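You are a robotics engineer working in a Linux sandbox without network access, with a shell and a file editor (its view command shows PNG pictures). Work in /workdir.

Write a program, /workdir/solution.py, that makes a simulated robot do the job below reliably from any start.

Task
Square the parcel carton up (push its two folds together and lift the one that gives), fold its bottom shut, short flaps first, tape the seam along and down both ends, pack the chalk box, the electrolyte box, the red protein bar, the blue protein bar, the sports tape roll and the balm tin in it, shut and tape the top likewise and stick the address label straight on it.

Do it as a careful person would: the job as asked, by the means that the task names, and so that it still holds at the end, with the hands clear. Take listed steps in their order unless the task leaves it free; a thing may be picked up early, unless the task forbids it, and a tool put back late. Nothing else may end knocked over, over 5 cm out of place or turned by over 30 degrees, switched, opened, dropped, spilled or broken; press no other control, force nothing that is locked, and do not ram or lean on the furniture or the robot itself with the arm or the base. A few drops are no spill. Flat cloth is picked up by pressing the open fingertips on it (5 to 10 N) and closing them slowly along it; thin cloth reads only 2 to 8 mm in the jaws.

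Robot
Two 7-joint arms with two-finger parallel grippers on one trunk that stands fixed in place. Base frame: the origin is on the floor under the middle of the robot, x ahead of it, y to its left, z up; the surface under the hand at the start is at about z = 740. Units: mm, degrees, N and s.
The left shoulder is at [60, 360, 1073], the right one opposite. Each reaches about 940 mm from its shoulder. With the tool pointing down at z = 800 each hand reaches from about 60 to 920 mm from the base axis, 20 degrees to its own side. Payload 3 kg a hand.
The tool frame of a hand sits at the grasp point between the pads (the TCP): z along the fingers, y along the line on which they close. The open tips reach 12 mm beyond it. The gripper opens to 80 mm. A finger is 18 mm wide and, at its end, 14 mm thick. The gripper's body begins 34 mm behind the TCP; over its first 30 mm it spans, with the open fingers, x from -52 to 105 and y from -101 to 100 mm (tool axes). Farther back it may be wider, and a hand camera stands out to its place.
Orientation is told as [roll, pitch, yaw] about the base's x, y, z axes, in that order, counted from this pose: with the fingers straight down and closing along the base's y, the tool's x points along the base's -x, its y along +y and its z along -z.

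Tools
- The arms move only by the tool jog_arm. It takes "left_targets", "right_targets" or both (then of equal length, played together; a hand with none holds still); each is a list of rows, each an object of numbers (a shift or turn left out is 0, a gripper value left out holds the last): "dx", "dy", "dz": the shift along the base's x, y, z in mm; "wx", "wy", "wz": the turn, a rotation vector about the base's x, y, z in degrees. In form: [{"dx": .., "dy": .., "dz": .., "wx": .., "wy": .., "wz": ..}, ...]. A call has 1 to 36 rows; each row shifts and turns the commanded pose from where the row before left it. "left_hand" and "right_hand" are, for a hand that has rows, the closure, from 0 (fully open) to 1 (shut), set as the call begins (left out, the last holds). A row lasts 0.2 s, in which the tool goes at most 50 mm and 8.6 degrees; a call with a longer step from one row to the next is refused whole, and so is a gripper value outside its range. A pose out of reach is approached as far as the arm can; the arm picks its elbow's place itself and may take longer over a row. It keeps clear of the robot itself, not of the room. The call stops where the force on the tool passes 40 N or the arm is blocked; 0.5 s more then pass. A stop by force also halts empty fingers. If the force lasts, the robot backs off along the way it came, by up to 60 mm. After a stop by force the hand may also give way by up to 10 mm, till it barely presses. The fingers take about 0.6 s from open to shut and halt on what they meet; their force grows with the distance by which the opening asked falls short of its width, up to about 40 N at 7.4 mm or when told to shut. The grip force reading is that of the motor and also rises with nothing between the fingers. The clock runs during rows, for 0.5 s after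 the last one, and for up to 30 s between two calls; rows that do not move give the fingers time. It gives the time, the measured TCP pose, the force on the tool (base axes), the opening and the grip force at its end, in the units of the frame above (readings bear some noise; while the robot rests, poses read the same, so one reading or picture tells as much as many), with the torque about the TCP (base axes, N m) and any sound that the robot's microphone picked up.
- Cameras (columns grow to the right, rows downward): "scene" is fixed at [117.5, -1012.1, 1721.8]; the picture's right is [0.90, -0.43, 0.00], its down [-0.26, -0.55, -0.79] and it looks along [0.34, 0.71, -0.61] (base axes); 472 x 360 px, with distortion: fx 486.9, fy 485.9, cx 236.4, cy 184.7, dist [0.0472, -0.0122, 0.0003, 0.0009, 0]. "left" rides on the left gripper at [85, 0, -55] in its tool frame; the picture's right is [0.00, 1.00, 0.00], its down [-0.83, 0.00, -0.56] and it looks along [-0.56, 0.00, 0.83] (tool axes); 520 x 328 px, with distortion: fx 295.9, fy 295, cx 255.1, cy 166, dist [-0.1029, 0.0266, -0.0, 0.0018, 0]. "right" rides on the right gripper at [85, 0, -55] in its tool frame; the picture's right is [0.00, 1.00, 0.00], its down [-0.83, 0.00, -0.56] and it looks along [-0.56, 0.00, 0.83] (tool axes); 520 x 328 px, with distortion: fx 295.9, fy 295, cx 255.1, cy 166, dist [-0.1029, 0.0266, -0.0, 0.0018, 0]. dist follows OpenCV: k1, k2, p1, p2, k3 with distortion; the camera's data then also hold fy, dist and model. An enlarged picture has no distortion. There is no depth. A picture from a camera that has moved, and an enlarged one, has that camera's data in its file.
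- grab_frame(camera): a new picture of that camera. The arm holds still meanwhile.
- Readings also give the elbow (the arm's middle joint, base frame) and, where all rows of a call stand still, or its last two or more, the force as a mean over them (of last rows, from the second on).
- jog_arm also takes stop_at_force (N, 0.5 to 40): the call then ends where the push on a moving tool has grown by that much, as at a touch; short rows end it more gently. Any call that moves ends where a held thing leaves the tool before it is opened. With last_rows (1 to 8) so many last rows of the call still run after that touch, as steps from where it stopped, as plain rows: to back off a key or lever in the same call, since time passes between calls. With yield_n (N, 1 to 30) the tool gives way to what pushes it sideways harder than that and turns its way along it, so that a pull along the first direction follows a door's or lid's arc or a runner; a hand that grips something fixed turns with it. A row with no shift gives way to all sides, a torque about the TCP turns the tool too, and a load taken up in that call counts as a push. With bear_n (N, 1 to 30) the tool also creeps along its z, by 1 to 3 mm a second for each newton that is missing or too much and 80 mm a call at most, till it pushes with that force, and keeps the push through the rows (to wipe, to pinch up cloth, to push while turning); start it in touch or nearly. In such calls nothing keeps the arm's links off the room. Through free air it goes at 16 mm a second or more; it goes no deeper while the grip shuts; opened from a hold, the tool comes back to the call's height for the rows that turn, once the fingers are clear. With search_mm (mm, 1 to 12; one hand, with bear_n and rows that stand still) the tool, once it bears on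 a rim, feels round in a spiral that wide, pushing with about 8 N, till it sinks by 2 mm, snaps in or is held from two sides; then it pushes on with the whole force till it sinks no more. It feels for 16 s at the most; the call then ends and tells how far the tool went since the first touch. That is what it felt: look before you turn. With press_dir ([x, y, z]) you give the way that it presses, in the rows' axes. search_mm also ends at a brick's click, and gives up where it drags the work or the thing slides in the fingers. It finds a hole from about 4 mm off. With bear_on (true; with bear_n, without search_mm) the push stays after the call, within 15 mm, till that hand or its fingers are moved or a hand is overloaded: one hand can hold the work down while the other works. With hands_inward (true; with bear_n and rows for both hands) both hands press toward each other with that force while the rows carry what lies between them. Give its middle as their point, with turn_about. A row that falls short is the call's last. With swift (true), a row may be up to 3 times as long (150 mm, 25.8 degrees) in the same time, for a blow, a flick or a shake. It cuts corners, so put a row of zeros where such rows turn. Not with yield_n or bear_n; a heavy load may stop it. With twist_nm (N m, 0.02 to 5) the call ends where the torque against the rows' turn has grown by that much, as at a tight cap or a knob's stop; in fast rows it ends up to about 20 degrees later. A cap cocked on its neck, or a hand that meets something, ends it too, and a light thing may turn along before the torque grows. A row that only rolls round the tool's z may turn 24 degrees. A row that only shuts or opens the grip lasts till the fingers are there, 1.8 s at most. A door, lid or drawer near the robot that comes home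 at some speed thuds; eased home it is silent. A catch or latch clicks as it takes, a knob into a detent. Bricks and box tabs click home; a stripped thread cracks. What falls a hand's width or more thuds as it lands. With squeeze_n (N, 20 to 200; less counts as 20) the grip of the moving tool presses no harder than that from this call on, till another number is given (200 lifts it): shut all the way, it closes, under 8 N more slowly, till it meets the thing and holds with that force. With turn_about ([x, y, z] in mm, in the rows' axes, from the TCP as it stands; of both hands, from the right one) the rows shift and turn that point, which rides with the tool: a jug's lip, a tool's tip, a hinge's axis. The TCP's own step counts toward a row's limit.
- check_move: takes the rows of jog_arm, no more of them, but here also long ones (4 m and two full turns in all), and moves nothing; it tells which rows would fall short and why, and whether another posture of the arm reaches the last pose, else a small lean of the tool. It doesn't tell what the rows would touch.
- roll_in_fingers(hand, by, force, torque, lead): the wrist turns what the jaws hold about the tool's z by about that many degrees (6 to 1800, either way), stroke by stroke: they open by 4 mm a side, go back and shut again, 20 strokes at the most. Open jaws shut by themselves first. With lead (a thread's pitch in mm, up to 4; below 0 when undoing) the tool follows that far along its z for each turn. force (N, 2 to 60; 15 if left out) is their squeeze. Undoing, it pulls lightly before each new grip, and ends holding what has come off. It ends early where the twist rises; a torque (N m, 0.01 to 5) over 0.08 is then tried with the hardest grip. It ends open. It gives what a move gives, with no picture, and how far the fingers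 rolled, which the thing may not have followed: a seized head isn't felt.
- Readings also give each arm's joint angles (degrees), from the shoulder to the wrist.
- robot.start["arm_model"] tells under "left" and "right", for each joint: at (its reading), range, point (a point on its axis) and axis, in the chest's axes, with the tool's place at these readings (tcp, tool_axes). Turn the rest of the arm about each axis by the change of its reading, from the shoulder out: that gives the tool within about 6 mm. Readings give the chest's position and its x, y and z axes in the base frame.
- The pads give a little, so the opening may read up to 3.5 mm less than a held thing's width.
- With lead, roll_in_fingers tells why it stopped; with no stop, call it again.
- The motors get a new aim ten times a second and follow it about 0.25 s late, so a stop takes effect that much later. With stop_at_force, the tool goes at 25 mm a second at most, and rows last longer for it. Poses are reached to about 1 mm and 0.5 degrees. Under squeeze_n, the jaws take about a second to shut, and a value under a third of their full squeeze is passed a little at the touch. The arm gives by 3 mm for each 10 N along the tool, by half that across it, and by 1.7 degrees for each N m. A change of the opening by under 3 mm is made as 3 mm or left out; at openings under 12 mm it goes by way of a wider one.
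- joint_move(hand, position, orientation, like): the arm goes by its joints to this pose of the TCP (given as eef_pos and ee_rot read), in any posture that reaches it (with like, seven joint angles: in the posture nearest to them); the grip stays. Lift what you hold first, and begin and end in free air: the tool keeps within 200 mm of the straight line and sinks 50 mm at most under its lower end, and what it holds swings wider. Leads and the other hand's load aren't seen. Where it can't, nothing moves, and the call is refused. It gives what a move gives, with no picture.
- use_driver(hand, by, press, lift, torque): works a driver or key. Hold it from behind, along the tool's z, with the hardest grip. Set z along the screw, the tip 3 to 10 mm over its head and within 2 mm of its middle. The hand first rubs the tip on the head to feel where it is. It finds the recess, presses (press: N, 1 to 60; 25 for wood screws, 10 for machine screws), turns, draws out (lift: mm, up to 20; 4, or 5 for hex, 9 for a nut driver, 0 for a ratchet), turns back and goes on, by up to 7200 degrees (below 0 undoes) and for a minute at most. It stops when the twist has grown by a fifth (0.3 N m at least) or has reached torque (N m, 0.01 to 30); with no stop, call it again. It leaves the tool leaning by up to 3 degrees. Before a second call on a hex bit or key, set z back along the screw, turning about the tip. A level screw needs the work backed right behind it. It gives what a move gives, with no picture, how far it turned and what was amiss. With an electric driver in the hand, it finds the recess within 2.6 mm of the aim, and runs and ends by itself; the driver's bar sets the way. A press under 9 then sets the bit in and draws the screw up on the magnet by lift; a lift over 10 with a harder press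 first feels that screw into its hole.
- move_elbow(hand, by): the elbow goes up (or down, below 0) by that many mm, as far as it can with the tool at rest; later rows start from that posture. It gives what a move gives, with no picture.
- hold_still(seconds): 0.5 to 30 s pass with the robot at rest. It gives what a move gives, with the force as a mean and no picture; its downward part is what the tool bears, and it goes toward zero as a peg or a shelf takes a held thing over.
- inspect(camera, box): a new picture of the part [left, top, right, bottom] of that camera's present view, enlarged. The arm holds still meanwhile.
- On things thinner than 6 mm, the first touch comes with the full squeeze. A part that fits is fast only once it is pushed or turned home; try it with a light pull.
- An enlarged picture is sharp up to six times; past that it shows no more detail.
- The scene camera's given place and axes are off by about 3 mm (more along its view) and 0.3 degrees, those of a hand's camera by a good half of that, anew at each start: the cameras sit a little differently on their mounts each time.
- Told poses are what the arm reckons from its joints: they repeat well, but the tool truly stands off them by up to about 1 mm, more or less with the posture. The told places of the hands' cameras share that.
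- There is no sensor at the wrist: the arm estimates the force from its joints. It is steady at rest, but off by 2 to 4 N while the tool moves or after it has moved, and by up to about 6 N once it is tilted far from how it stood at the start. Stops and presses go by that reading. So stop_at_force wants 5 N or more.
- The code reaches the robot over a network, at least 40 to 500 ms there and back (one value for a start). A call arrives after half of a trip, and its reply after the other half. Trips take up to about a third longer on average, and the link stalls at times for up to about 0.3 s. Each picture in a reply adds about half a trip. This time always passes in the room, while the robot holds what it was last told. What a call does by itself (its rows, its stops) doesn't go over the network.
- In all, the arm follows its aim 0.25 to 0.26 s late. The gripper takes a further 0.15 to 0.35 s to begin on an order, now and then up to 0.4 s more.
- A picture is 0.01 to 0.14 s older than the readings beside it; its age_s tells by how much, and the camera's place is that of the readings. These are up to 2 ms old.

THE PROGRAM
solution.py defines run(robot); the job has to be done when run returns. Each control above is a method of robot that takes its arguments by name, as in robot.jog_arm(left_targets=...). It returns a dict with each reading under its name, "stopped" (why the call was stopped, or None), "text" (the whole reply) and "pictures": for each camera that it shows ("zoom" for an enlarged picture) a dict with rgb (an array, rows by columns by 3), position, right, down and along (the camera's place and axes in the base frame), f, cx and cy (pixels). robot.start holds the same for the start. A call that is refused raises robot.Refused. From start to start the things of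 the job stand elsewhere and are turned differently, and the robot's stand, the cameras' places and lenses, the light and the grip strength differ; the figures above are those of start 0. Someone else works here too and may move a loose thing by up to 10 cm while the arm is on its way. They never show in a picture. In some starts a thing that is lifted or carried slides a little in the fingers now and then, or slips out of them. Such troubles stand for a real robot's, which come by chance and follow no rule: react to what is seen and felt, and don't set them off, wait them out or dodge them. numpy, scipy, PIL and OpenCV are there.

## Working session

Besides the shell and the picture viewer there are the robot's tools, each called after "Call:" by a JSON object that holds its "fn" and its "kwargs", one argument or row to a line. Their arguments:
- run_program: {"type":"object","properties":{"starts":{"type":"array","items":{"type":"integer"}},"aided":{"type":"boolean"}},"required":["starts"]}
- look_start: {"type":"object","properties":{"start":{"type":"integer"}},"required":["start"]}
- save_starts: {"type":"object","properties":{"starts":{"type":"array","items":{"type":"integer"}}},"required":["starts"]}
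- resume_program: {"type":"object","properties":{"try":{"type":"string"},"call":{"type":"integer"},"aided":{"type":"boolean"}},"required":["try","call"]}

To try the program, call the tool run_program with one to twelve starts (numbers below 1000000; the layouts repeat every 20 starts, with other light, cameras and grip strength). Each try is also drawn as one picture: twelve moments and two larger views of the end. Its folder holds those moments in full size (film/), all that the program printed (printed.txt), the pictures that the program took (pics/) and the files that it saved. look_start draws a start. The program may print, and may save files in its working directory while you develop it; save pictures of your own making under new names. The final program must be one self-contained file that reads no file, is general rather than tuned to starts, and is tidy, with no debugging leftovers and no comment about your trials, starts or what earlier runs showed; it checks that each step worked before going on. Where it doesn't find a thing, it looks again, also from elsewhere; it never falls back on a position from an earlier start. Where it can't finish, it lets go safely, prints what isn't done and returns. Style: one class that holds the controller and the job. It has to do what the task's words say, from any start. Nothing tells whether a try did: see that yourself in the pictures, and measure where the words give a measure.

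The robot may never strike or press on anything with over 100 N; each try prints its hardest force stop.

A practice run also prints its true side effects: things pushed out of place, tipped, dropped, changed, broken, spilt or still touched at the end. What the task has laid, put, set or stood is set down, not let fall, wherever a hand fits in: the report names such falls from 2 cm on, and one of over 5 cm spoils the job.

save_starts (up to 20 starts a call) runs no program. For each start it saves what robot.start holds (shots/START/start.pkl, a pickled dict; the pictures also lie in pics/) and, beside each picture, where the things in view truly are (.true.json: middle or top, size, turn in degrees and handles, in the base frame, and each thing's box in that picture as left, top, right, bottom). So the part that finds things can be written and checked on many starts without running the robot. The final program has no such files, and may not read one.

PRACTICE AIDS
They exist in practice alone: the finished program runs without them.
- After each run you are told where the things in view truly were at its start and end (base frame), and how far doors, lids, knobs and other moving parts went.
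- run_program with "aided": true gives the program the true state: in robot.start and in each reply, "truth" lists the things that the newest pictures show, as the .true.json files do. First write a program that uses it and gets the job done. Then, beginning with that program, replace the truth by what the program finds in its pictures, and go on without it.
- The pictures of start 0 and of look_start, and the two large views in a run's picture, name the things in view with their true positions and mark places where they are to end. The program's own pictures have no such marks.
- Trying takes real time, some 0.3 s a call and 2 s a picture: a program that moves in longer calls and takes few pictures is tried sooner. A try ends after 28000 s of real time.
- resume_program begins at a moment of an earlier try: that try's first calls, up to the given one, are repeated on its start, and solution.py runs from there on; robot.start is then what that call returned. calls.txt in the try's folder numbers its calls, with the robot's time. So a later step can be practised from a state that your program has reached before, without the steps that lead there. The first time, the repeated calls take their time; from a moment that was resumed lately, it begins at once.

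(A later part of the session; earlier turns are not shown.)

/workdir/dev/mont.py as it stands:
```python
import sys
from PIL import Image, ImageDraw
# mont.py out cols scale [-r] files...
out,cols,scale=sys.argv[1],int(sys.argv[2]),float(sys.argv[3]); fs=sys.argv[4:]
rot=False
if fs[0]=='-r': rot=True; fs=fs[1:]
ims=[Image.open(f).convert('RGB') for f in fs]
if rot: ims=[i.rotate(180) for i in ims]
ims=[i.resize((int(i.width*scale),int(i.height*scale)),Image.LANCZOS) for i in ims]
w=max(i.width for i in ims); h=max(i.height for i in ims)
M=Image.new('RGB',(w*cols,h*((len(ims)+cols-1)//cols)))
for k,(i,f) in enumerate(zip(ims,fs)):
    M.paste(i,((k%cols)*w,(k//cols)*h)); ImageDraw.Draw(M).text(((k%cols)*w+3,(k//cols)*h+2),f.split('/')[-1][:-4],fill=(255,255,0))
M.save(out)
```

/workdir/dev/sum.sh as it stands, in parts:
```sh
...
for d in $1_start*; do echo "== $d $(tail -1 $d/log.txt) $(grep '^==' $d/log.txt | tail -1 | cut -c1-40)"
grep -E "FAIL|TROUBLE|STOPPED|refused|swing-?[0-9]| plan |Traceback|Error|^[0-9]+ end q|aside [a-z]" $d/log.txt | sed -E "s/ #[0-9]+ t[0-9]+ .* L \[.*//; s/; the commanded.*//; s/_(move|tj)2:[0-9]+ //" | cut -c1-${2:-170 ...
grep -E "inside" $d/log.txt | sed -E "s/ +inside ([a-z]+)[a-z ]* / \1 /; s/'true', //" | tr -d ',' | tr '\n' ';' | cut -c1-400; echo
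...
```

Call:
{"fn": "run_program", "kwargs": {
  "starts": [149,153,147,143,156,159,8,10,18,2,5],
  "aided": true
}}

```text
start 149: the program ran to its end; ended at 1337 s after 719 calls; force stops 0; side effects: none; picture: runs/092_start149/film.png
truly, at the start (base frame, mm): parcel carton middle [438.0, 115.0, 742.0], turned -90.0 degrees; chalk box middle [640.0, 169.0, 757.0], turned 108.0 degrees; parcel carton inside top [393.0, 115.0, 828.0], turned -90.0 degrees; electrolyte box middle [589.0, 455.0, 753.0], turned 145.0 degrees; red protein bar middle [308.0, 375.0, 749.0], turned 122.0 degrees; blue protein bar middle [417.0, 302.0, 749.0], turned -99.0 degrees; sports tape roll middle [390.0, 461.0, 752.0], turned 96.0 degrees; balm tin middle [529.0, 316.0, 751.0], turned -11.0 degrees; address label middle [513.0, -415.0, 815.0], turned -90.0 degrees; parcel carton back wall middle [438.0, -55.0, 752.0], turned to 178.0 degrees (shut 90.0, open 0.0); parcel carton back top flap middle [532.0, -55.0, 752.0], turned to 0.0 degrees (shut 90.0, open 0.0); parcel carton front top flap middle [532.0, 115.0, 742.0], turned to 0.0 degrees (shut 90.0, open 0.0); parcel carton left top flap middle [528.0, 150.0, 749.0], turned to 0.0 degrees (shut 90.0, open 0.0); parcel carton left wall middle [438.0, 150.0, 749.0], turned to 2.0 degrees (shut 90.0, open 0.0); parcel carton back bottom flap middle [344.0, -55.0, 752.0], turned to 0.0 degrees (shut 90.0, open 0.0); parcel carton front bottom flap middle [344.0, 115.0, 742.0], turned to 0.0 degrees (shut 90.0, open 0.0)
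truly, at the end (base frame, mm): parcel carton middle [573.0, 20.0, 792.0], turned -61.0 degrees; address label middle [463.0, -46.0, 845.0], turned 28.0 degrees
truly, parts that move: parcel carton back wall turns from 90 (shut) to 0 (open) degrees: 178 at the start, 46.3 to 178 on the way, 90.1 at the end; parcel carton back top flap turns from 90 (shut) to 0 (open) degrees: 0 at the start, -3.4 to 90.3 on the way, 90.2 at the end; parcel carton front top flap turns from 90 (shut) to 0 (open) degrees: 0 at the start, -1.8 to 90.3 on the way, 90.2 at the end; parcel carton left top flap turns from 90 (shut) to 0 (open) degrees: 0 at the start, 0 to 120.1 on the way, 89.9 at the end; parcel carton left wall turns from 90 (shut) to 0 (open) degrees: 2 at the start, 2 to 133.7 on the way, 89.9 at the end; parcel carton back bottom flap turns from 90 (shut) to 0 (open) degrees: 0 at the start, -2.3 to 90.3 on the way, 90 at the end; parcel carton front bottom flap turns from 90 (shut) to 0 (open) degrees: 0 at the start, -2.4 to 90.3 on the way, 90 at the end; parcel carton right top flap turns from 90 (shut) to 0 (open) degrees: -0 at the start, -0 to 120 on the way, 89.9 at the end
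The parcel is packed, taped and labelled.

start 153: the program ran to its end; ended at 1403 s after 709 calls; force stops 0; side effects: none; picture: runs/092_start153/film.png
truly, at the start (base frame, mm): parcel carton middle [391.0, 59.0, 742.0], turned -85.0 degrees; chalk box middle [428.0, 339.0, 757.0], turned 5.0 degrees; parcel carton inside top [347.0, 55.0, 828.0], turned -85.0 degrees; electrolyte box middle [609.0, -71.0, 753.0], turned 123.0 degrees; red protein bar middle [468.0, 274.0, 749.0], turned 178.0 degrees; blue protein bar middle [556.0, 387.0, 749.0], turned 158.0 degrees; sports tape roll middle [416.0, 454.0, 752.0], turned 99.0 degrees; balm tin middle [301.0, 271.0, 751.0], turned -42.0 degrees; address label middle [549.0, -471.0, 815.0], turned -87.0 degrees; parcel carton back wall middle [407.0, -110.0, 752.0], turned to 178.0 degrees (shut 90.0, open 0.0); parcel carton back top flap middle [500.0, -102.0, 752.0], turned to 0.0 degrees (shut 90.0, open 0.0); parcel carton back bottom flap middle [313.0, -119.0, 752.0], turned to 0.0 degrees (shut 90.0, open 0.0); parcel carton right wall middle [410.0, -146.0, 745.0], turned to 2.0 degrees (shut 90.0, open 0.0); parcel carton left wall middle [388.0, 94.0, 749.0], turned to 2.0 degrees (shut 90.0, open 0.0); parcel carton right top flap middle [500.0, -137.0, 745.0], turned to -0.0 degrees (shut 90.0, open 0.0); parcel carton front top flap middle [485.0, 67.0, 742.0], turned to 0.0 degrees (shut 90.0, open 0.0)
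truly, at the end (base frame, mm): parcel carton middle [574.0, 1.0, 792.0], turned -61.0 degrees; address label middle [466.0, -63.0, 845.0], turned 32.0 degrees
truly, parts that move: parcel carton back wall turns from 90 (shut) to 0 (open) degrees: 178 at the start, 47.3 to 178 on the way, 90.1 at the end; parcel carton back top flap turns from 90 (shut) to 0 (open) degrees: 0 at the start, -2.5 to 90.3 on the way, 90.2 at the end; parcel carton back bottom flap turns from 90 (shut) to 0 (open) degrees: 0 at the start, -2.2 to 90.3 on the way, 90 at the end; parcel carton right wall turns from 90 (shut) to 0 (open) degrees: 2 at the start, 2 to 132.7 on the way, 89.9 at the end; parcel carton left wall turns from 90 (shut) to 0 (open) degrees: 2 at the start, 2 to 132.7 on the way, 89.9 at the end; parcel carton right top flap turns from 90 (shut) to 0 (open) degrees: -0 at the start, -0 to 120.3 on the way, 89.9 at the end; parcel carton front top flap turns from 90 (shut) to 0 (open) degrees: 0 at the start, -1.5 to 90.3 on the way, 90.2 at the end; parcel carton right bottom flap turns from 90 (shut) to 0 (open) degrees: -0 at the start, -0 to 120.1 on the way, 89.7 at the end
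The parcel is packed, taped and labelled.

start 147: the program ran to its end; ended at 1629 s after 831 calls; force stops 0; side effects: none; picture: runs/092_start147/film.png
truly, at the start (base frame, mm): parcel carton middle [456.0, 113.0, 742.0], turned -87.0 degrees; chalk box middle [623.0, 224.0, 757.0], turned 122.0 degrees; parcel carton inside top [411.0, 110.0, 828.0], turned -87.0 degrees; electrolyte box middle [390.0, 329.0, 753.0], turned 46.0 degrees; red protein bar middle [302.0, 433.0, 749.0], turned 143.0 degrees; blue protein bar middle [395.0, 511.0, 749.0], turned -84.0 degrees; sports tape roll middle [633.0, 379.0, 752.0], turned -94.0 degrees; balm tin middle [520.0, 412.0, 751.0], turned -19.0 degrees; address label middle [458.0, -406.0, 815.0], turned -94.0 degrees; leaflet middle [785.0, 82.0, 873.0], turned -89.0 degrees; parcel carton back top flap middle [558.0, -52.0, 752.0], turned to 0.0 degrees (shut 90.0, open 0.0); parcel carton front top flap middle [549.0, 118.0, 742.0], turned to 0.0 degrees (shut 90.0, open 0.0); parcel carton left top flap middle [544.0, 153.0, 749.0], turned to 0.0 degrees (shut 90.0, open 0.0); parcel carton back wall middle [465.0, -57.0, 752.0], turned to 178.0 degrees (shut 90.0, open 0.0); parcel carton left wall middle [454.0, 148.0, 749.0], turned to 2.0 degrees (shut 90.0, open 0.0); parcel carton back bottom flap middle [371.0, -62.0, 752.0], turned to 0.0 degrees (shut 90.0, open 0.0)
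truly, at the end (base frame, mm): parcel carton middle [568.0, 50.0, 792.0], turned -63.0 degrees; address label middle [458.0, -406.0, 815.0], turned -94.0 degrees; parcel carton left top flap middle [455.0, 81.0, 839.0], turned to 90.0 degrees (shut 90.0, open 0.0)
truly, parts that move: parcel carton back top flap turns from 90 (shut) to 0 (open) degrees: 0 at the start, -2.7 to 90.3 on the way, 90.3 at the end; parcel carton front top flap turns from 90 (shut) to 0 (open) degrees: 0 at the start, -1.6 to 90.3 on the way, 90.3 at the end; parcel carton left top flap turns from 90 (shut) to 0 (open) degrees: 0 at the start, 0 to 120.3 on the way, 90 at the end; parcel carton back wall turns from 90 (shut) to 0 (open) degrees: 178 at the start, 46.1 to 178 on the way, 90.1 at the end; parcel carton left wall turns from 90 (shut) to 0 (open) degrees: 2 at the start, 2 to 133.9 on the way, 89.9 at the end; parcel carton back bottom flap turns from 90 (shut) to 0 (open) degrees: 0 at the start, -2.2 to 90.3 on the way, 90 at the end; parcel carton right wall turns from 90 (shut) to 0 (open) degrees: 2 at the start, 2 to 133.9 on the way, 89.9 at the end; parcel carton right top flap turns from 90 (shut) to 0 (open) degrees: -0 at the start, -0 to 120.3 on the way, 90 at the end
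Trouble in trying to pack the sports tape roll: stopped in row 5 (left hand): the held thing left the tool; the commanded pose is now the measured one
Trouble in trying to tape the top: the strip is not whole
Trouble in trying to tape the top: stopped in row 6 (right hand): the held thing left the tool; the commanded pose is now the measured one
Trouble in trying to tape the top: right hand out of reach, approached as far as the arm can: row 3 (row 3: the arm would meet the other arm; short by 5.0 mm and 1.0 degrees)
Trouble in trying to tape the top: right hand out of reach, approached as far as the arm can: row 10 (row 10: the arm would meet the other arm; short by 4.0 mm and 0.0 degrees)
Not done: tape the top, take the label, stick the label on, put the tape gun back.

start 143: the program ran to its end; ended at 1278 s after 663 calls; force stops 0; side effects: none; picture: runs/092_start143/film.png
truly, at the start (base frame, mm): parcel carton middle [602.0, 20.0, 742.0], turned -81.0 degrees; chalk box middle [758.0, 235.0, 757.0], turned 157.0 degrees; parcel carton inside top [558.0, 13.0, 828.0], turned -81.0 degrees; electrolyte box middle [404.0, 171.0, 753.0], turned -87.0 degrees; red protein bar middle [363.0, 53.0, 749.0], turned -101.0 degrees; blue protein bar middle [512.0, 212.0, 749.0], turned 79.0 degrees; sports tape roll middle [477.0, 374.0, 752.0], turned 87.0 degrees; balm tin middle [560.0, 391.0, 751.0], turned 105.0 degrees; address label middle [640.0, -514.0, 815.0], turned -85.0 degrees; parcel carton back wall middle [628.0, -148.0, 752.0], turned to 178.0 degrees (shut 90.0, open 0.0); parcel carton back bottom flap middle [535.0, -162.0, 752.0], turned to 0.0 degrees (shut 90.0, open 0.0); parcel carton right bottom flap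 middle [544.0, -196.0, 745.0], turned to -0.0 degrees (shut 90.0, open 0.0); red tape gun middle [586.0, -333.0, 769.0], turned -7.0 degrees; parcel carton back top flap middle [721.0, -134.0, 752.0], turned to 0.0 degrees (shut 90.0, open 0.0); leaflet middle [878.0, -144.0, 873.0], turned -84.0 degrees; parcel carton front bottom flap middle [509.0, 6.0, 742.0], turned to 0.0 degrees (shut 90.0, open 0.0)
truly, at the end (base frame, mm): parcel carton middle [605.0, -6.0, 792.0], turned -62.0 degrees; address label middle [493.0, -68.0, 845.0], turned 29.0 degrees
truly, parts that move: parcel carton back wall turns from 90 (shut) to 0 (open) degrees: 178 at the start, 46.8 to 178 on the way, 90.1 at the end; parcel carton back bottom flap turns from 90 (shut) to 0 (open) degrees: 0 at the start, -2.2 to 90.3 on the way, 90 at the end; parcel carton right bottom flap turns from 90 (shut) to 0 (open) degrees: -0 at the start, -0.1 to 118.7 on the way, 89.7 at the end; parcel carton back top flap turns from 90 (shut) to 0 (open) degrees: 0 at the start, -2.4 to 90.3 on the way, 90.2 at the end; parcel carton front bottom flap turns from 90 (shut) to 0 (open) degrees: 0 at the start, -2 to 90.3 on the way, 90 at the end; parcel carton left bottom flap turns from 90 (shut) to 0 (open) degrees: 0 at the start, -0.4 to 120.4 on the way, 89.7 at the end; parcel carton left wall turns from 90 (shut) to 0 (open) degrees: 2 at the start, 2 to 133.2 on the way, 89.9 at the end; parcel carton left top flap turns from 90 (shut) to 0 (open) degrees: 0 at the start, 0 to 119.9 on the way, 89.9 at the end
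The parcel is packed, taped and labelled.

start 156: the program ran to its end; ended at 1188 s after 674 calls; force stops 0; side effects: none; picture: runs/092_start156/film.png
truly, at the start (base frame, mm): parcel carton middle [488.0, 65.0, 742.0], turned -90.0 degrees; chalk box middle [370.0, 416.0, 757.0], turned 121.0 degrees; parcel carton inside top [443.0, 65.0, 828.0], turned -90.0 degrees; electrolyte box middle [720.0, 254.0, 753.0], turned 173.0 degrees; red protein bar middle [347.0, 294.0, 749.0], turned 64.0 degrees; blue protein bar middle [645.0, 397.0, 749.0], turned 117.0 degrees; sports tape roll middle [460.0, 467.0, 752.0], turned -81.0 degrees; balm tin middle [559.0, 424.0, 751.0], turned 13.0 degrees; address label middle [563.0, -465.0, 815.0], turned -90.0 degrees; parcel carton back top flap middle [582.0, -105.0, 752.0], turned to 0.0 degrees (shut 90.0, open 0.0); leaflet middle [857.0, -25.0, 873.0], turned -90.0 degrees; parcel carton front top flap middle [582.0, 65.0, 742.0], turned to 0.0 degrees (shut 90.0, open 0.0); parcel carton left top flap middle [578.0, 100.0, 749.0], turned to 0.0 degrees (shut 90.0, open 0.0); parcel carton back wall middle [488.0, -105.0, 752.0], turned to 178.0 degrees (shut 90.0, open 0.0); parcel carton left wall middle [488.0, 100.0, 749.0], turned to 2.0 degrees (shut 90.0, open 0.0); parcel carton right wall middle [488.0, -140.0, 745.0], turned to 2.0 degrees (shut 90.0, open 0.0)
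truly, at the end (base frame, mm): parcel carton middle [604.0, 15.0, 792.0], turned -62.0 degrees; address label middle [494.0, -44.0, 845.0], turned 27.0 degrees
truly, parts that move: parcel carton back top flap turns from 90 (shut) to 0 (open) degrees: 0 at the start, -2.6 to 90.3 on the way, 90.2 at the end; parcel carton front top flap turns from 90 (shut) to 0 (open) degrees: 0 at the start, -1.5 to 90.3 on the way, 90.2 at the end; parcel carton left top flap turns from 90 (shut) to 0 (open) degrees: 0 at the start, 0 to 120.2 on the way, 89.9 at the end; parcel carton back wall turns from 90 (shut) to 0 (open) degrees: 178 at the start, 47.4 to 178 on the way, 90.1 at the end; parcel carton left wall turns from 90 (shut) to 0 (open) degrees: 2 at the start, 2 to 132.6 on the way, 89.9 at the end; parcel carton right wall turns from 90 (shut) to 0 (open) degrees: 2 at the start, 2 to 132.6 on the way, 89.9 at the end; parcel carton right top flap turns from 90 (shut) to 0 (open) degrees: -0 at the start, -0 to 119.5 on the way, 89.9 at the end; parcel carton right bottom flap turns from 90 (shut) to 0 (open) degrees: -0 at the start, -0 to 119.3 on the way, 89.7 at the end
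The parcel is packed, taped and labelled.

start 159: the program ran to its end; ended at 1241 s after 637 calls; force stops 0; side effects: none; picture: runs/092_start159/film.png
truly, at the start (base frame, mm): parcel carton middle [531.0, 112.0, 742.0], turned -79.0 degrees; chalk box middle [748.0, 205.0, 757.0], turned -147.0 degrees; parcel carton inside top [487.0, 103.0, 828.0], turned -79.0 degrees; electrolyte box middle [423.0, 409.0, 753.0], turned 93.0 degrees; red protein bar middle [402.0, 268.0, 749.0], turned -124.0 degrees; blue protein bar middle [639.0, 383.0, 749.0], turned -178.0 degrees; sports tape roll middle [336.0, 393.0, 752.0], turned -133.0 degrees; balm tin middle [533.0, 442.0, 751.0], turned 87.0 degrees; address label middle [656.0, -490.0, 815.0], turned -85.0 degrees; parcel carton back bottom flap middle [473.0, -73.0, 752.0], turned to 0.0 degrees (shut 90.0, open 0.0); parcel carton back wall middle [565.0, -54.0, 752.0], turned to 178.0 degrees (shut 90.0, open 0.0); parcel carton front bottom flap middle [439.0, 94.0, 742.0], turned to 0.0 degrees (shut 90.0, open 0.0); parcel carton back top flap middle [657.0, -36.0, 752.0], turned to 0.0 degrees (shut 90.0, open 0.0); parcel carton left bottom flap middle [436.0, 129.0, 749.0], turned to 0.0 degrees (shut 90.0, open 0.0); parcel carton left wall middle [524.0, 147.0, 749.0], turned to 2.0 degrees (shut 90.0, open 0.0); parcel carton front top flap middle [623.0, 131.0, 742.0], turned to 0.0 degrees (shut 90.0, open 0.0)
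truly, at the end (base frame, mm): parcel carton middle [581.0, 5.0, 792.0], turned -62.0 degrees; address label middle [468.0, -61.0, 845.0], turned 30.0 degrees
truly, parts that move: parcel carton back bottom flap turns from 90 (shut) to 0 (open) degrees: 0 at the start, -2.3 to 90.3 on the way, 90 at the end; parcel carton back wall turns from 90 (shut) to 0 (open) degrees: 178 at the start, 46.2 to 178 on the way, 90.1 at the end; parcel carton front bottom flap turns from 90 (shut) to 0 (open) degrees: 0 at the start, -1.7 to 90.3 on the way, 90 at the end; parcel carton back top flap turns from 90 (shut) to 0 (open) degrees: 0 at the start, -1.7 to 90.3 on the way, 90.2 at the end; parcel carton left bottom flap turns from 90 (shut) to 0 (open) degrees: 0 at the start, -0.8 to 120.2 on the way, 89.7 at the end; parcel carton left wall turns from 90 (shut) to 0 (open) degrees: 2 at the start, 2 to 133.8 on the way, 89.9 at the end; parcel carton front top flap turns from 90 (shut) to 0 (open) degrees: 0 at the start, -1.6 to 90.3 on the way, 90.2 at the end; parcel carton left top flap turns from 90 (shut) to 0 (open) degrees: 0 at the start, 0 to 120.3 on the way, 89.9 at the end
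The parcel is packed, taped and labelled.

start 8: the program ran to its end; ended at 583 s after 386 calls; force stops 0; side effects: parcel gun on the floor; salts box was dropped, not set down; electrolyte box was let fall 7 cm into its place; picture: runs/092_start8/film.png
truly, at the start (base frame, mm): parcel carton middle [661.0, 30.0, 742.0], turned -117.0 degrees; chalk box middle [561.0, 460.0, 757.0], turned -175.0 degrees; parcel carton inside top [621.0, 50.0, 828.0], turned -117.0 degrees; electrolyte box middle [722.0, 309.0, 753.0], turned 175.0 degrees; red protein bar middle [549.0, 341.0, 749.0], turned 23.0 degrees; blue protein bar middle [822.0, 171.0, 749.0], turned -81.0 degrees; sports tape roll middle [732.0, 475.0, 752.0], turned 108.0 degrees; balm tin middle [500.0, 251.0, 751.0], turned -15.0 degrees; address label middle [794.0, -465.0, 815.0], turned -93.0 degrees; parcel carton back wall middle [584.0, -121.0, 752.0], turned to 178.0 degrees (shut 90.0, open 0.0); parcel carton back top flap middle [667.0, -164.0, 752.0], turned to 0.0 degrees (shut 90.0, open 0.0); parcel carton right wall middle [568.0, -153.0, 745.0], turned to 2.0 degrees (shut 90.0, open 0.0); parcel carton right top flap middle [648.0, -193.0, 745.0], turned to -0.0 degrees (shut 90.0, open 0.0); parcel carton left bottom flap middle [597.0, 102.0, 749.0], turned to 0.0 degrees (shut 90.0, open 0.0); parcel carton back bottom flap middle [500.0, -79.0, 752.0], turned to 0.0 degrees (shut 90.0, open 0.0); parcel carton right bottom flap middle [488.0, -112.0, 745.0], turned to -0.0 degrees (shut 90.0, open 0.0)
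truly, at the end (base frame, mm): chalk box middle [561.0, 460.0, 757.0], turned -175.0 degrees; parcel carton inside top [632.0, 55.0, 829.0], turned -122.0 degrees; electrolyte box middle [728.0, 339.0, 753.0], turned -170.0 degrees; red protein bar middle [530.0, 368.0, 749.0], turned 38.0 degrees; blue protein bar middle [822.0, 171.0, 749.0], turned -81.0 degrees; sports tape roll middle [732.0, 502.0, 752.0], turned 118.0 degrees; balm tin middle [500.0, 251.0, 751.0], turned -15.0 degrees; address label middle [794.0, -465.0, 815.0], turned -93.0 degrees
truly, parts that move: parcel carton back wall turns from 90 (shut) to 0 (open) degrees: 178 at the start, 178 to 178 on the way, 178 at the end; parcel carton back top flap turns from 90 (shut) to 0 (open) degrees: 0 at the start, 0 to 0.4 on the way, 0.4 at the end; parcel carton right wall turns from 90 (shut) to 0 (open) degrees: 2 at the start, 2 to 2 on the way, 2 at the end; parcel carton right top flap turns from 90 (shut) to 0 (open) degrees: -0 at the start, -0 to -0 on the way, -0 at the end; parcel carton left bottom flap turns from 90 (shut) to 0 (open) degrees: 0 at the start, 0 to 0.1 on the way, 0.1 at the end; parcel carton back bottom flap turns from 90 (shut) to 0 (open) degrees: 0 at the start, 0 to 0 on the way, 0 at the end; parcel carton right bottom flap turns from 90 (shut) to 0 (open) degrees: -0 at the start, -0 to 0.1 on the way, 0.1 at the end; parcel carton front bottom flap turns from 90 (shut) to 0 (open) degrees: 0 at the start, 0 to 0 on the way, -0 at the end
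The right hand does not get clear: stopped (right hand): the held thing left the tool; the commanded pose is now the measured one
Trouble in trying to redo: the tape gun is not to be found
Trouble in trying to redo: the tape gun is not to be found
Trouble in trying to redo: the tape gun is not to be found
Trouble in trying to redo: the tape gun is not to be found
Not done: redo, drop, redo.

start 10: the program ran to its end; ended at 847 s after 449 calls; force stops 0; side effects: salts box was dropped, not set down; finger tape was dropped, not set down; electrolyte box was let fall 6 cm into its place; red protein bar was let fall 5 cm into its place; sports tape roll was let fall 7 cm into its place; picture: runs/092_start10/film.png
truly, at the start (base frame, mm): parcel carton middle [588.0, 15.0, 742.0], turned -90.0 degrees; chalk box middle [784.0, 39.0, 757.0], turned 159.0 degrees; parcel carton inside top [543.0, 15.0, 828.0], turned -90.0 degrees; electrolyte box middle [683.0, 218.0, 753.0], turned -129.0 degrees; red protein bar middle [449.0, 349.0, 749.0], turned 103.0 degrees; blue protein bar middle [548.0, 220.0, 749.0], turned -94.0 degrees; sports tape roll middle [573.0, 413.0, 752.0], turned -169.0 degrees; balm tin middle [742.0, 323.0, 751.0], turned -67.0 degrees; address label middle [663.0, -515.0, 815.0], turned -90.0 degrees; parcel carton back wall middle [588.0, -155.0, 752.0], turned to 178.0 degrees (shut 90.0, open 0.0); parcel carton right wall middle [588.0, -190.0, 745.0], turned to 2.0 degrees (shut 90.0, open 0.0); parcel carton back bottom flap middle [494.0, -155.0, 752.0], turned to 0.0 degrees (shut 90.0, open 0.0); parcel carton right bottom flap middle [498.0, -190.0, 745.0], turned to -0.0 degrees (shut 90.0,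 open 0.0); parcel carton back top flap middle [682.0, -155.0, 752.0], turned to 0.0 degrees (shut 90.0, open 0.0); parcel carton front bottom flap middle [494.0, 15.0, 742.0], turned to 0.0 degrees (shut 90.0, open 0.0); red tape gun middle [587.0, -356.0, 769.0], turned 2.0 degrees
truly, at the end (base frame, mm): chalk box middle [786.0, 39.0, 757.0], turned 161.0 degrees; parcel carton inside top [565.0, 52.0, 828.0], turned -99.0 degrees; electrolyte box middle [805.0, 186.0, 753.0], turned -144.0 degrees; red protein bar middle [452.0, 348.0, 749.0], turned 81.0 degrees; blue protein bar middle [548.0, 220.0, 749.0], turned -94.0 degrees; sports tape roll middle [580.0, 446.0, 752.0], turned -145.0 degrees; balm tin middle [742.0, 323.0, 751.0], turned -67.0 degrees; address label middle [663.0, -515.0, 815.0], turned -90.0 degrees; red tape gun middle [454.0, -278.0, 782.0], turned 19.0 degrees
truly, parts that move: parcel carton back wall turns from 90 (shut) to 0 (open) degrees: 178 at the start, 178 to 178 on the way, 178 at the end; parcel carton right wall turns from 90 (shut) to 0 (open) degrees: 2 at the start, 2 to 2 on the way, 2 at the end; parcel carton back bottom flap turns from 90 (shut) to 0 (open) degrees: 0 at the start, 0 to 0.1 on the way, 0.1 at the end; parcel carton right bottom flap turns from 90 (shut) to 0 (open) degrees: -0 at the start, -0 to 0.2 on the way, 0.2 at the end; parcel carton back top flap turns from 90 (shut) to 0 (open) degrees: 0 at the start, 0 to 0.1 on the way, 0.1 at the end; parcel carton front bottom flap turns from 90 (shut) to 0 (open) degrees: 0 at the start, -0.1 to 0 on the way, 0 at the end; parcel carton left bottom flap turns from 90 (shut) to 0 (open) degrees: 0 at the start, 0 to 0.3 on the way, 0.3 at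 the end; parcel carton left wall turns from 90 (shut) to 0 (open) degrees: 2 at the start, 2 to 2 on the way, 2 at the end
Trouble in trying to redo: the tape gun does not come to lie the right way
Trouble in trying to redo: the tape gun is not to be found
Trouble in trying to redo: the tape gun is not to be found
Trouble in trying to redo: the tape gun is not to be found
Not done: redo, drop, redo.

start 18: the program ran to its end; ended at 474 s after 292 calls; force stops 0; side effects: nut bar was dropped, not set down; red protein bar was let fall 8 cm into its place; picture: runs/092_start18/film.png
truly, at the start (base frame, mm): parcel carton middle [532.0, 140.0, 742.0], turned -83.0 degrees; chalk box middle [754.0, 200.0, 757.0], turned 104.0 degrees; parcel carton inside top [487.0, 135.0, 828.0], turned -83.0 degrees; electrolyte box middle [747.0, 308.0, 753.0], turned 172.0 degrees; red protein bar middle [758.0, 43.0, 749.0], turned 81.0 degrees; blue protein bar middle [461.0, 391.0, 749.0], turned 127.0 degrees; sports tape roll middle [568.0, 330.0, 752.0], turned -148.0 degrees; balm tin middle [664.0, 421.0, 751.0], turned -153.0 degrees; address label middle [691.0, -513.0, 815.0], turned -108.0 degrees; parcel carton back bottom flap middle [458.0, -40.0, 752.0], turned to 0.0 degrees (shut 90.0, open 0.0); parcel carton right bottom flap middle [466.0, -74.0, 745.0], turned to -0.0 degrees (shut 90.0, open 0.0); parcel carton back wall middle [551.0, -29.0, 752.0], turned to 178.0 degrees (shut 90.0, open 0.0); parcel carton left bottom flap middle [438.0, 164.0, 749.0], turned to 0.0 degrees (shut 90.0, open 0.0); parcel carton back top flap middle [644.0, -18.0, 752.0], turned to 0.0 degrees (shut 90.0, open 0.0); parcel carton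 left wall middle [528.0, 175.0, 749.0], turned to 2.0 degrees (shut 90.0, open 0.0); parcel carton front bottom flap middle [439.0, 129.0, 742.0], turned to 0.0 degrees (shut 90.0, open 0.0)
truly, at the end (base frame, mm): chalk box middle [754.0, 200.0, 757.0], turned 104.0 degrees; parcel carton inside top [487.0, 135.0, 828.0], turned -83.0 degrees; electrolyte box middle [747.0, 308.0, 753.0], turned 172.0 degrees; red protein bar middle [783.0, 51.0, 749.0], turned 74.0 degrees; blue protein bar middle [461.0, 391.0, 749.0], turned 127.0 degrees; sports tape roll middle [568.0, 330.0, 752.0], turned -148.0 degrees; balm tin middle [664.0, 421.0, 751.0], turned -153.0 degrees; address label middle [691.0, -513.0, 815.0], turned -108.0 degrees
truly, parts that move: parcel carton back bottom flap turns from 90 (shut) to 0 (open) degrees: 0 at the start, 0 to 0 on the way, 0 at the end; parcel carton right bottom flap turns from 90 (shut) to 0 (open) degrees: -0 at the start, -0 to -0 on the way, -0 at the end; parcel carton back wall turns from 90 (shut) to 0 (open) degrees: 178 at the start, 178 to 178 on the way, 178 at the end; parcel carton left bottom flap turns from 90 (shut) to 0 (open) degrees: 0 at the start, 0 to 0 on the way, 0 at the end; parcel carton back top flap turns from 90 (shut) to 0 (open) degrees: 0 at the start, 0 to 0 on the way, 0 at the end; parcel carton left wall turns from 90 (shut) to 0 (open) degrees: 2 at the start, 2 to 2 on the way, 2 at the end; parcel carton front bottom flap turns from 90 (shut) to 0 (open) degrees: 0 at the start, 0 to 0 on the way, 0 at the end; parcel carton right top flap turns from 90 (shut) to 0 (open) degrees: -0 at the start, -0 to -0 on the way, -0 at the end
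Trouble in trying to repick: the red protein bar does not come to lie the right way
Trouble in trying to repick: the red protein bar does not come to lie the right way
Trouble in trying to repick: the red protein bar does not come to lie the right way
Trouble in trying to repick: the red protein bar does not come to lie the right way
Not done: repick, edge, repick, edge, repick, drop, redo, drop, redo, drop, redo.

start 2: the program ran to its end; ended at 653 s after 428 calls; force stops 0; side effects: salts box was dropped, not set down; electrolyte box was let fall 6 cm into its place; red protein bar was let fall 5 cm into its place; picture: runs/092_start2/film.png
truly, at the start (base frame, mm): parcel carton middle [638.0, 65.0, 742.0], turned -90.0 degrees; chalk box middle [781.0, 230.0, 757.0], turned -137.0 degrees; parcel carton inside top [593.0, 65.0, 828.0], turned -90.0 degrees; electrolyte box middle [664.0, 394.0, 753.0], turned -116.0 degrees; red protein bar middle [500.0, 233.0, 749.0], turned -135.0 degrees; blue protein bar middle [462.0, 345.0, 749.0], turned 85.0 degrees; sports tape roll middle [777.0, 352.0, 752.0], turned -139.0 degrees; balm tin middle [608.0, 276.0, 751.0], turned 174.0 degrees; address label middle [713.0, -465.0, 815.0], turned -90.0 degrees; red tape gun middle [637.0, -306.0, 769.0], turned 2.0 degrees; parcel carton back wall middle [638.0, -105.0, 752.0], turned to 178.0 degrees (shut 90.0, open 0.0); parcel carton back top flap middle [732.0, -105.0, 752.0], turned to 0.0 degrees (shut 90.0, open 0.0); parcel carton back bottom flap middle [544.0, -105.0, 752.0], turned to 0.0 degrees (shut 90.0, open 0.0); label feeder middle [739.0, -465.0, 777.0], turned -90.0 degrees; parcel carton front top flap middle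 [732.0, 65.0, 742.0], turned to 0.0 degrees (shut 90.0, open 0.0); parcel carton front bottom flap middle [544.0, 65.0, 742.0], turned to 0.0 degrees (shut 90.0, open 0.0)
truly, at the end (base frame, mm): chalk box middle [783.0, 230.0, 757.0], turned -140.0 degrees; parcel carton inside top [563.0, 74.0, 828.0], turned -76.0 degrees; electrolyte box middle [690.0, 379.0, 753.0], turned -128.0 degrees; red protein bar middle [512.0, 253.0, 749.0], turned -180.0 degrees; blue protein bar middle [462.0, 345.0, 749.0], turned 85.0 degrees; sports tape roll middle [768.0, 333.0, 752.0], turned -116.0 degrees; balm tin middle [608.0, 276.0, 751.0], turned 174.0 degrees; address label middle [713.0, -465.0, 815.0], turned -90.0 degrees
truly, parts that move: parcel carton back wall turns from 90 (shut) to 0 (open) degrees: 178 at the start, 178 to 178 on the way, 178 at the end; parcel carton back top flap turns from 90 (shut) to 0 (open) degrees: 0 at the start, -0.5 to 0 on the way, -0.4 at the end; parcel carton back bottom flap turns from 90 (shut) to 0 (open) degrees: 0 at the start, 0 to 0.3 on the way, 0.3 at the end; parcel carton front top flap turns from 90 (shut) to 0 (open) degrees: 0 at the start, 0 to 0.1 on the way, 0 at the end; parcel carton front bottom flap turns from 90 (shut) to 0 (open) degrees: 0 at the start, 0 to 0 on the way, 0 at the end; parcel carton left bottom flap turns from 90 (shut) to 0 (open) degrees: 0 at the start, 0 to 0.3 on the way, 0.2 at the end; parcel carton left wall turns from 90 (shut) to 0 (open) degrees: 2 at the start, 2 to 2 on the way, 2 at the end; parcel carton left top flap turns from 90 (shut) to 0 (open) degrees: 0 at the start, 0 to 0.3 on the way, 0.3 at the end
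Trouble in trying to redo: the tape gun does not come to lie the right way
Trouble in trying to redo: the tape gun is not to be found
Trouble in trying to redo: the tape gun is not to be found
Trouble in trying to redo: the tape gun is not to be found
Not done: redo, drop, redo.

start 5: the program ran to its end; ended at 443 s after 271 calls; force stops 0; side effects: none; picture: runs/092_start5/film.png
truly, at the start (base frame, mm): parcel carton middle [620.0, 30.0, 742.0], turned -96.0 degrees; chalk box middle [808.0, 212.0, 757.0], turned 80.0 degrees; parcel carton inside top [575.0, 35.0, 828.0], turned -96.0 degrees; electrolyte box middle [538.0, 422.0, 753.0], turned -69.0 degrees; red protein bar middle [535.0, 228.0, 749.0], turned 115.0 degrees; blue protein bar middle [708.0, 267.0, 749.0], turned -101.0 degrees; sports tape roll middle [645.0, 424.0, 752.0], turned -83.0 degrees; balm tin middle [727.0, 390.0, 751.0], turned 159.0 degrees; address label middle [633.0, -514.0, 815.0], turned -107.0 degrees; parcel carton back wall middle [602.0, -139.0, 752.0], turned to 178.0 degrees (shut 90.0, open 0.0); parcel carton back bottom flap middle [508.0, -129.0, 752.0], turned to 0.0 degrees (shut 90.0, open 0.0); parcel carton right wall middle [598.0, -174.0, 745.0], turned to 2.0 degrees (shut 90.0, open 0.0); parcel carton right bottom flap middle [508.0, -164.0, 745.0], turned to -0.0 degrees (shut 90.0, open 0.0); parcel carton left bottom flap middle [534.0, 74.0, 749.0], turned to 0.0 degrees (shut 90.0, open 0.0); parcel carton back top flap middle [695.0, -149.0, 752.0], turned to 0.0 degrees (shut 90.0, open 0.0); parcel carton right top flap middle [687.0, -184.0, 745.0], turned to -0.0 degrees (shut 90.0, open 0.0)
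truly, at the end (base frame, mm): parcel carton middle [620.0, 30.0, 742.0], turned -96.0 degrees; chalk box middle [808.0, 212.0, 757.0], turned 80.0 degrees; parcel carton inside top [575.0, 35.0, 828.0], turned -96.0 degrees; electrolyte box middle [538.0, 422.0, 753.0], turned -69.0 degrees; red protein bar middle [623.0, 323.0, 756.0], turned 132.0 degrees; blue protein bar middle [708.0, 267.0, 749.0], turned -101.0 degrees; sports tape roll middle [645.0, 424.0, 752.0], turned -83.0 degrees; balm tin middle [727.0, 390.0, 751.0], turned 159.0 degrees; address label middle [633.0, -514.0, 815.0], turned -107.0 degrees
truly, parts that move: parcel carton back wall turns from 90 (shut) to 0 (open) degrees: 178 at the start, 178 to 178 on the way, 178 at the end; parcel carton back bottom flap turns from 90 (shut) to 0 (open) degrees: 0 at the start, 0 to 0 on the way, 0 at the end; parcel carton right wall turns from 90 (shut) to 0 (open) degrees: 2 at the start, 2 to 2 on the way, 2 at the end; parcel carton right bottom flap turns from 90 (shut) to 0 (open) degrees: -0 at the start, -0 to -0 on the way, -0 at the end; parcel carton left bottom flap turns from 90 (shut) to 0 (open) degrees: 0 at the start, 0 to 0 on the way, 0 at the end; parcel carton back top flap turns from 90 (shut) to 0 (open) degrees: 0 at the start, 0 to 0 on the way, 0 at the end; parcel carton right top flap turns from 90 (shut) to 0 (open) degrees: -0 at the start, -0 to -0 on the way, -0 at the end; parcel carton left wall turns from 90 (shut) to 0 (open) degrees: 2 at the start, 2 to 2 on the way, 2 at the end
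Trouble in trying to repick: the red protein bar does not come to lie the right way
Trouble in trying to repick: the red protein bar does not come to lie the right way
Trouble in trying to repick: the red protein bar does not come to lie the right way
Trouble in trying to repick: the red protein bar does not come to lie the right way
Not done: repick, edge, repick, edge, repick, drop, redo, drop, redo, drop, redo.
```

```bash
cd /workdir; cd runs; awk '/== tape the top/{f=1} f' 092_start147/log.txt | grep -v "^     [lr]" | sed -E 's/ #[0-9]+ t[0-9]+//; s/ m[0-9]+//g' | head -52 | cut -c1-190;  for d in 092_start1[45]?; do awk -v d=$d '/ felt /{f=$3} /^[0-9]+ (corner|down|cut)/{s=$0; sub(/.* R /,"",s); sub(/ m[0-9]+/,"",s); gsub(/, rip/,"",s); o=o" | "s} /^[0-9]+ cut/{print substr(d,10), "f",f, o; o=""}' $d/log.txt; done | cut -c1-170
```

```text
== tape the top step 15
158   see SHUT105 q0.99 [488, -41, 116] err 0.7 -1.6 -1.3 
159   see tape gun q0.99 [703, -377, 30] err 2.9 1.1 -0.2 
160   see tape gun q0.97 [701, -378, 30] err 0.9 0.0 0.4 
161 lifted  L [0,3,20] o64.5 R [2,-2,-7] o21.8 g32
      plan right room 7 [ 596. -262. 1081.]
162 inhand 0.93 [ 4.9  1.6 -1.3] [565, 1, 792] -63.0 90  L [0,3,20] o64.5 R [2,-3,-5] o21.8
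163 wall  L [0,2,20] o64.5 R [4,-8,-4] o22.6
164 up  L [0,2,20] o64.5 R [4,-7,-1] o23.9 rip, rip
165 over  L [1,3,20] o64.5 R [2,-4,-4] o21.8
166 felt 9.0  L [0,2,20] o64.5 R [1,-3,4] o21.8
167 top  L [0,2,20] o64.5 R [2,-5,7] o21.8 rip
168 brace  L [-5,3,20] o65.5 R [2,-3,6] o21.8
169 end  L [-4,1,19] o65.5 R [2,-4,3] o21.8 snap
170 corner  L [-5,2,21] o65.5 R [-1,2,-2] o23.1
171 down  L [-4,1,20] o65.5 R [-3,3,-3] o27.3
172 cut  L [-4,3,21] o65.5 R [1,2,-3] o25.2
173 away  L [-5,3,22] o65.5 R [1,-2,-5] o21.8
174 pressed [565, 0, 792] -63.0 90  L [-5,5,15] o65.5 R [1,-2,-5] o21.8
175 slid [566, 47, 792] -63.0 90  L [-1,-4,11] o65.5 R [1,-2,-5] o21.8
176   see SHUT105 q0.97 [489, 9, 118] err 0.8 16.0 0.3 
177 tape 0 0 0 0 -0 -1 -1 -1 -2 -2 -2 -2 -2 -1 -1 -2 -2 -2 -1 | 52 52 55 55 58 58 60 59 8 -2 -2 -1 -1 -2 -1 -1 -2 -0 -3 [566, 48, 792] -63.0 90  L [-1,0,1] o65.8 R [1,-2,-2] o52.0
TROUBLE seal:1391 Trouble('the strip is not whole')
178 trouble [566, 48, 792] -63.0 90  L [-1,0,1] o65.8 R [1,-2,-2] o52.0
179   see HALF105 q0.97 [490, 7, 117, 88, 90] err 0.9 -2.1 nan 
180   see SHUT105 q0.99 [490, 7, 116] err 1.3 -1.6 -0.9 
181   see tape gun q0.98 [484, -221, 0] err 2.6 1.4 0.6 
182   see tape gun q0.98 [482, -221, 0] err 0.6 1.1 0.8 
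   STOPPED #688 jog_arm stopped in row 6 (right hand): the held thing left the tool; the commanded pose is now the measured one
TROUBLE seal:1386 take_gun:1463 lift:828 _move2:1856 Trouble('stopped in row 6 (right hand): the held thing left the tool; the commanded pose is now the measured one')
183 trouble [566, 48, 792] -63.0 90  L [-2,0,2] o65.8 R [1,-2,-2] o0.0
      forms 0.98 0.04 0.58 0.30 ([487.0, -219.0, 769.0], 13.0, 0)
184   see tape gun q0.98 [487, -219, 14] err 0.2 0.1 0.6 
185   see HALF105 q0.97 [490, 7, 117, 88, 89] err 0.9 -2.4 nan 
186   see SHUT105 q0.99 [490, 7, 116] err 1.3 -1.4 -1.1 
187   see tape gun q0.98 [489, -217, 14] err 2.4 1.5 0.9 
188   see tape gun q0.98 [487, -218, 14] err 0.5 1.1 0.8 
189 lifted  L [-2,1,18] o65.8 R [1,-1,-5] o22.1 g32
190 inhand 0.98 [1.7 0.3 0.4] [566, 48, 792] -63.0 90  L [-2,1,18] o65.8 R [1,-4,-5] o22.1
191 wall  L [-3,2,19] o65.8 R [3,-8,-3] o23.1 rip
192 up  L [-3,2,19] o65.8 R [3,-9,-4] o24.7 rip, rip
193 over  L [-3,1,18] o65.8 R [2,-5,-4] o22.1 rip
194 felt 12.0  L [-3,2,18] o65.8 R [3,-5,2] o22.1
195 top  L [-2,1,18] o65.8 R [3,-6,7] o22.1 rip, rip
196 brace  L [-9,4,24] o65.5 R [1,-3,5] o22.1
197 end  L [-9,2,24] o65.5 R [2,-5,4] o22.1 rip, rip, rip
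TROUBLE seal:1387 tape:1529 roll:1498 _move2:1856 Trouble('right hand out of reach, approached as far as the arm can: row 3 (row 3: the arm would meet the other arm; short by 5.0 mm and 1.0 
198 trouble [566, 48, 792] -63.0 90  L [-9,4,25] o65.5 R [2,-5,4] o22.1
199   see HALF105 q0.97 [493, 8, 117, 86, 86] err 3.8 -1.2 -0.7 
200   see SHUT105 q0.99 [492, 8, 116] err 1.7 -1.5 -0.4 
201   see tape gun q0.97 [487, -200, 15] err 2.4 1.1 0.7 
202   see tape gun q0.98 [486, -200, 15] err 1.5 0.9 0.9 
143 f 7.5  | [-4,8,-3] o22.7 rip | [-4,12,-2] o26.9 rip | [-2,4,-2] o24.6 snap
143 f 9.0  | [-4,6,-4] o22.9 rip | [-6,11,0] o26.9 rip | [-3,3,-3] o24.8 snap
147 f 12.0  | [-1,4,-2] o22.9 rip | [-3,5,-2] o27.0 rip | [-1,0,-2] o25.2 snap
147 f 9.0  | [-1,2,-2] o23.1 | [-3,3,-3] o27.3 | [1,2,-3] o25.2
149 f 9.0  | [-2,8,0] o22.2 rip | [-3,12,1] o26.2 rip | [1,6,-2] o24.0 rip, snap
149 f 9.0  | [-1,8,0] o22.4 rip | [-3,10,-1] o26.4 rip | [0,5,-2] o24.4 snap
153 f 9.0  | [-1,5,-2] o22.8 rip | [-2,6,-2] o27.6 rip | [1,3,0] o24.9 snap
153 f 9.0  | [-1,4,-3] o23.1 rip | [-2,5,-2] o27.6 rip | [0,2,-1] o25.2 snap
156 f 9.0  | [-6,1,-4] o23.0 rip | [-8,5,-1] o27.8 rip | [-6,2,-2] o25.2 snap
156 f 9.0  | [-4,4,1] o23.0 rip | [-6,5,-2] o27.5 rip | [-6,1,0] o25.0 snap
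159 f 7.5  | [-1,4,-3] o22.6 rip | [-1,7,-3] o26.6 rip | [1,0,-2] o24.6 snap
159 f 7.5  | [0,5,-3] o22.6 rip | [-3,6,-3] o26.5 rip | [1,1,-2] o24.6 snap
```

```bash
cd /workdir/runs && python3 ../dev/mont.py /tmp/m.png 2 1 092_start147/t162_inhand.png 092_start147/t190_inhand.png && python3 - <<'E'
from PIL import Image
a=Image.open('/tmp/m.png'); b=Image.open('092_start147/s176_carton.png').crop((0,0,1040,328)); c=Image.new('RGB',(1040,656)); c.paste(a,(0,0)); c.paste(b,(0,328)); c.save('/tmp/m.png')
E
grep -h " inhand " 09[012]_start*/log.txt | sed -E 's/^[0-9]+ inhand //; s/ #.*//' | tr -d ' ' | tr '\n' ' ' | cut -c1-1500; grep -E "^(16[2-9]|17[0-3]) " 092_start147/log.txt | cut -c1-28 | tr '\n' ' '
```

```text
0.98[0.80.60.3] 0.98[-0.80.40.1] 0.98[3.81.-0.1] 0.98[0.50.2-0.7] 0.98[0.50.2-1.3] 0.98[3.30.1-1.4] 0.97[2.40.6-0.8] 0.98[-0.0.40.3] 0.98[1.60.4-0.3] 0.98[1.30.2-0.3] 0.98[0.50.3-0.2] 0.98[3.0.5-1.2] 0.98[2.5-0.5-0.7] 0.98[1.40.9-0.5] 0.98[1.50.4-0.3] 0.98[2.70.3-0.7] 0.98[2.60.7-1.1] 0.98[-0.-1.0.3] 0.98[0.3-1.10.3] 0.98[0.5-0.2-0.1] 0.98[1.6-2.4-0.8] 0.98[0.9-0.1-0.] 0.98[0.5-0.10.1] 0.98[10.22.91.] 0.98[5.2.50.1] 0.98[1.10.3-0.2] 0.98[2.50.9-0.5] 0.98[0.70.60.4] 0.98[0.80.70.5] 0.98[0.30.-0.] 0.99[-0.4-0.30.6] 0.98[0.41.0.7] 0.98[1.0.0.4] 0.98[1.20.6-0.2] 0.98[2.70.6-0.9] 0.98[2.60.6-0.5] 0.98[-0.20.10.6] 0.98[-0.20.10.2] 0.98[1.30.0.1] 0.98[1.-0.10.3] 0.98[7.11.-0.9] 0.98[5.31.2-0.3] 0.98[1.50.2-0.2] 0.98[0.90.1-0.] 0.98[0.10.2-0.1] 0.93[4.91.6-1.3] 0.98[1.70.30.4] 0.98[0.30.20.7] 0.98[1.20.5-0.1] 0.98[0.60.4-0.2] 0.98[-0.2-0.20.1] 0.98[-0.10.3-0.] 0.98[0.10.30.3] 0.98[0.60.30.] 0.98[0.30.0.6] 0.98[0.40.60.4] 
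162 inhand 0.93 [ 4.9  1.6 - 163 wall #596 t1214  L [0,2, 164 up #597 t1218  L [0,2,20 165 over #598 t1221  L [1,3, 166 felt 9.0 #602 t1225  L [ 167 top #603 t1228  L [0,2,2 168 brace #610 t1238  L [-5, 169 end #611 t1243  L [-4,1, 170 corner #613 t1247  L [-5 171 down #614 t1250  L [-4,1 172 cut #615 t1252  L [-4,3, 173 away #617 t1258  L [-5,3 
```

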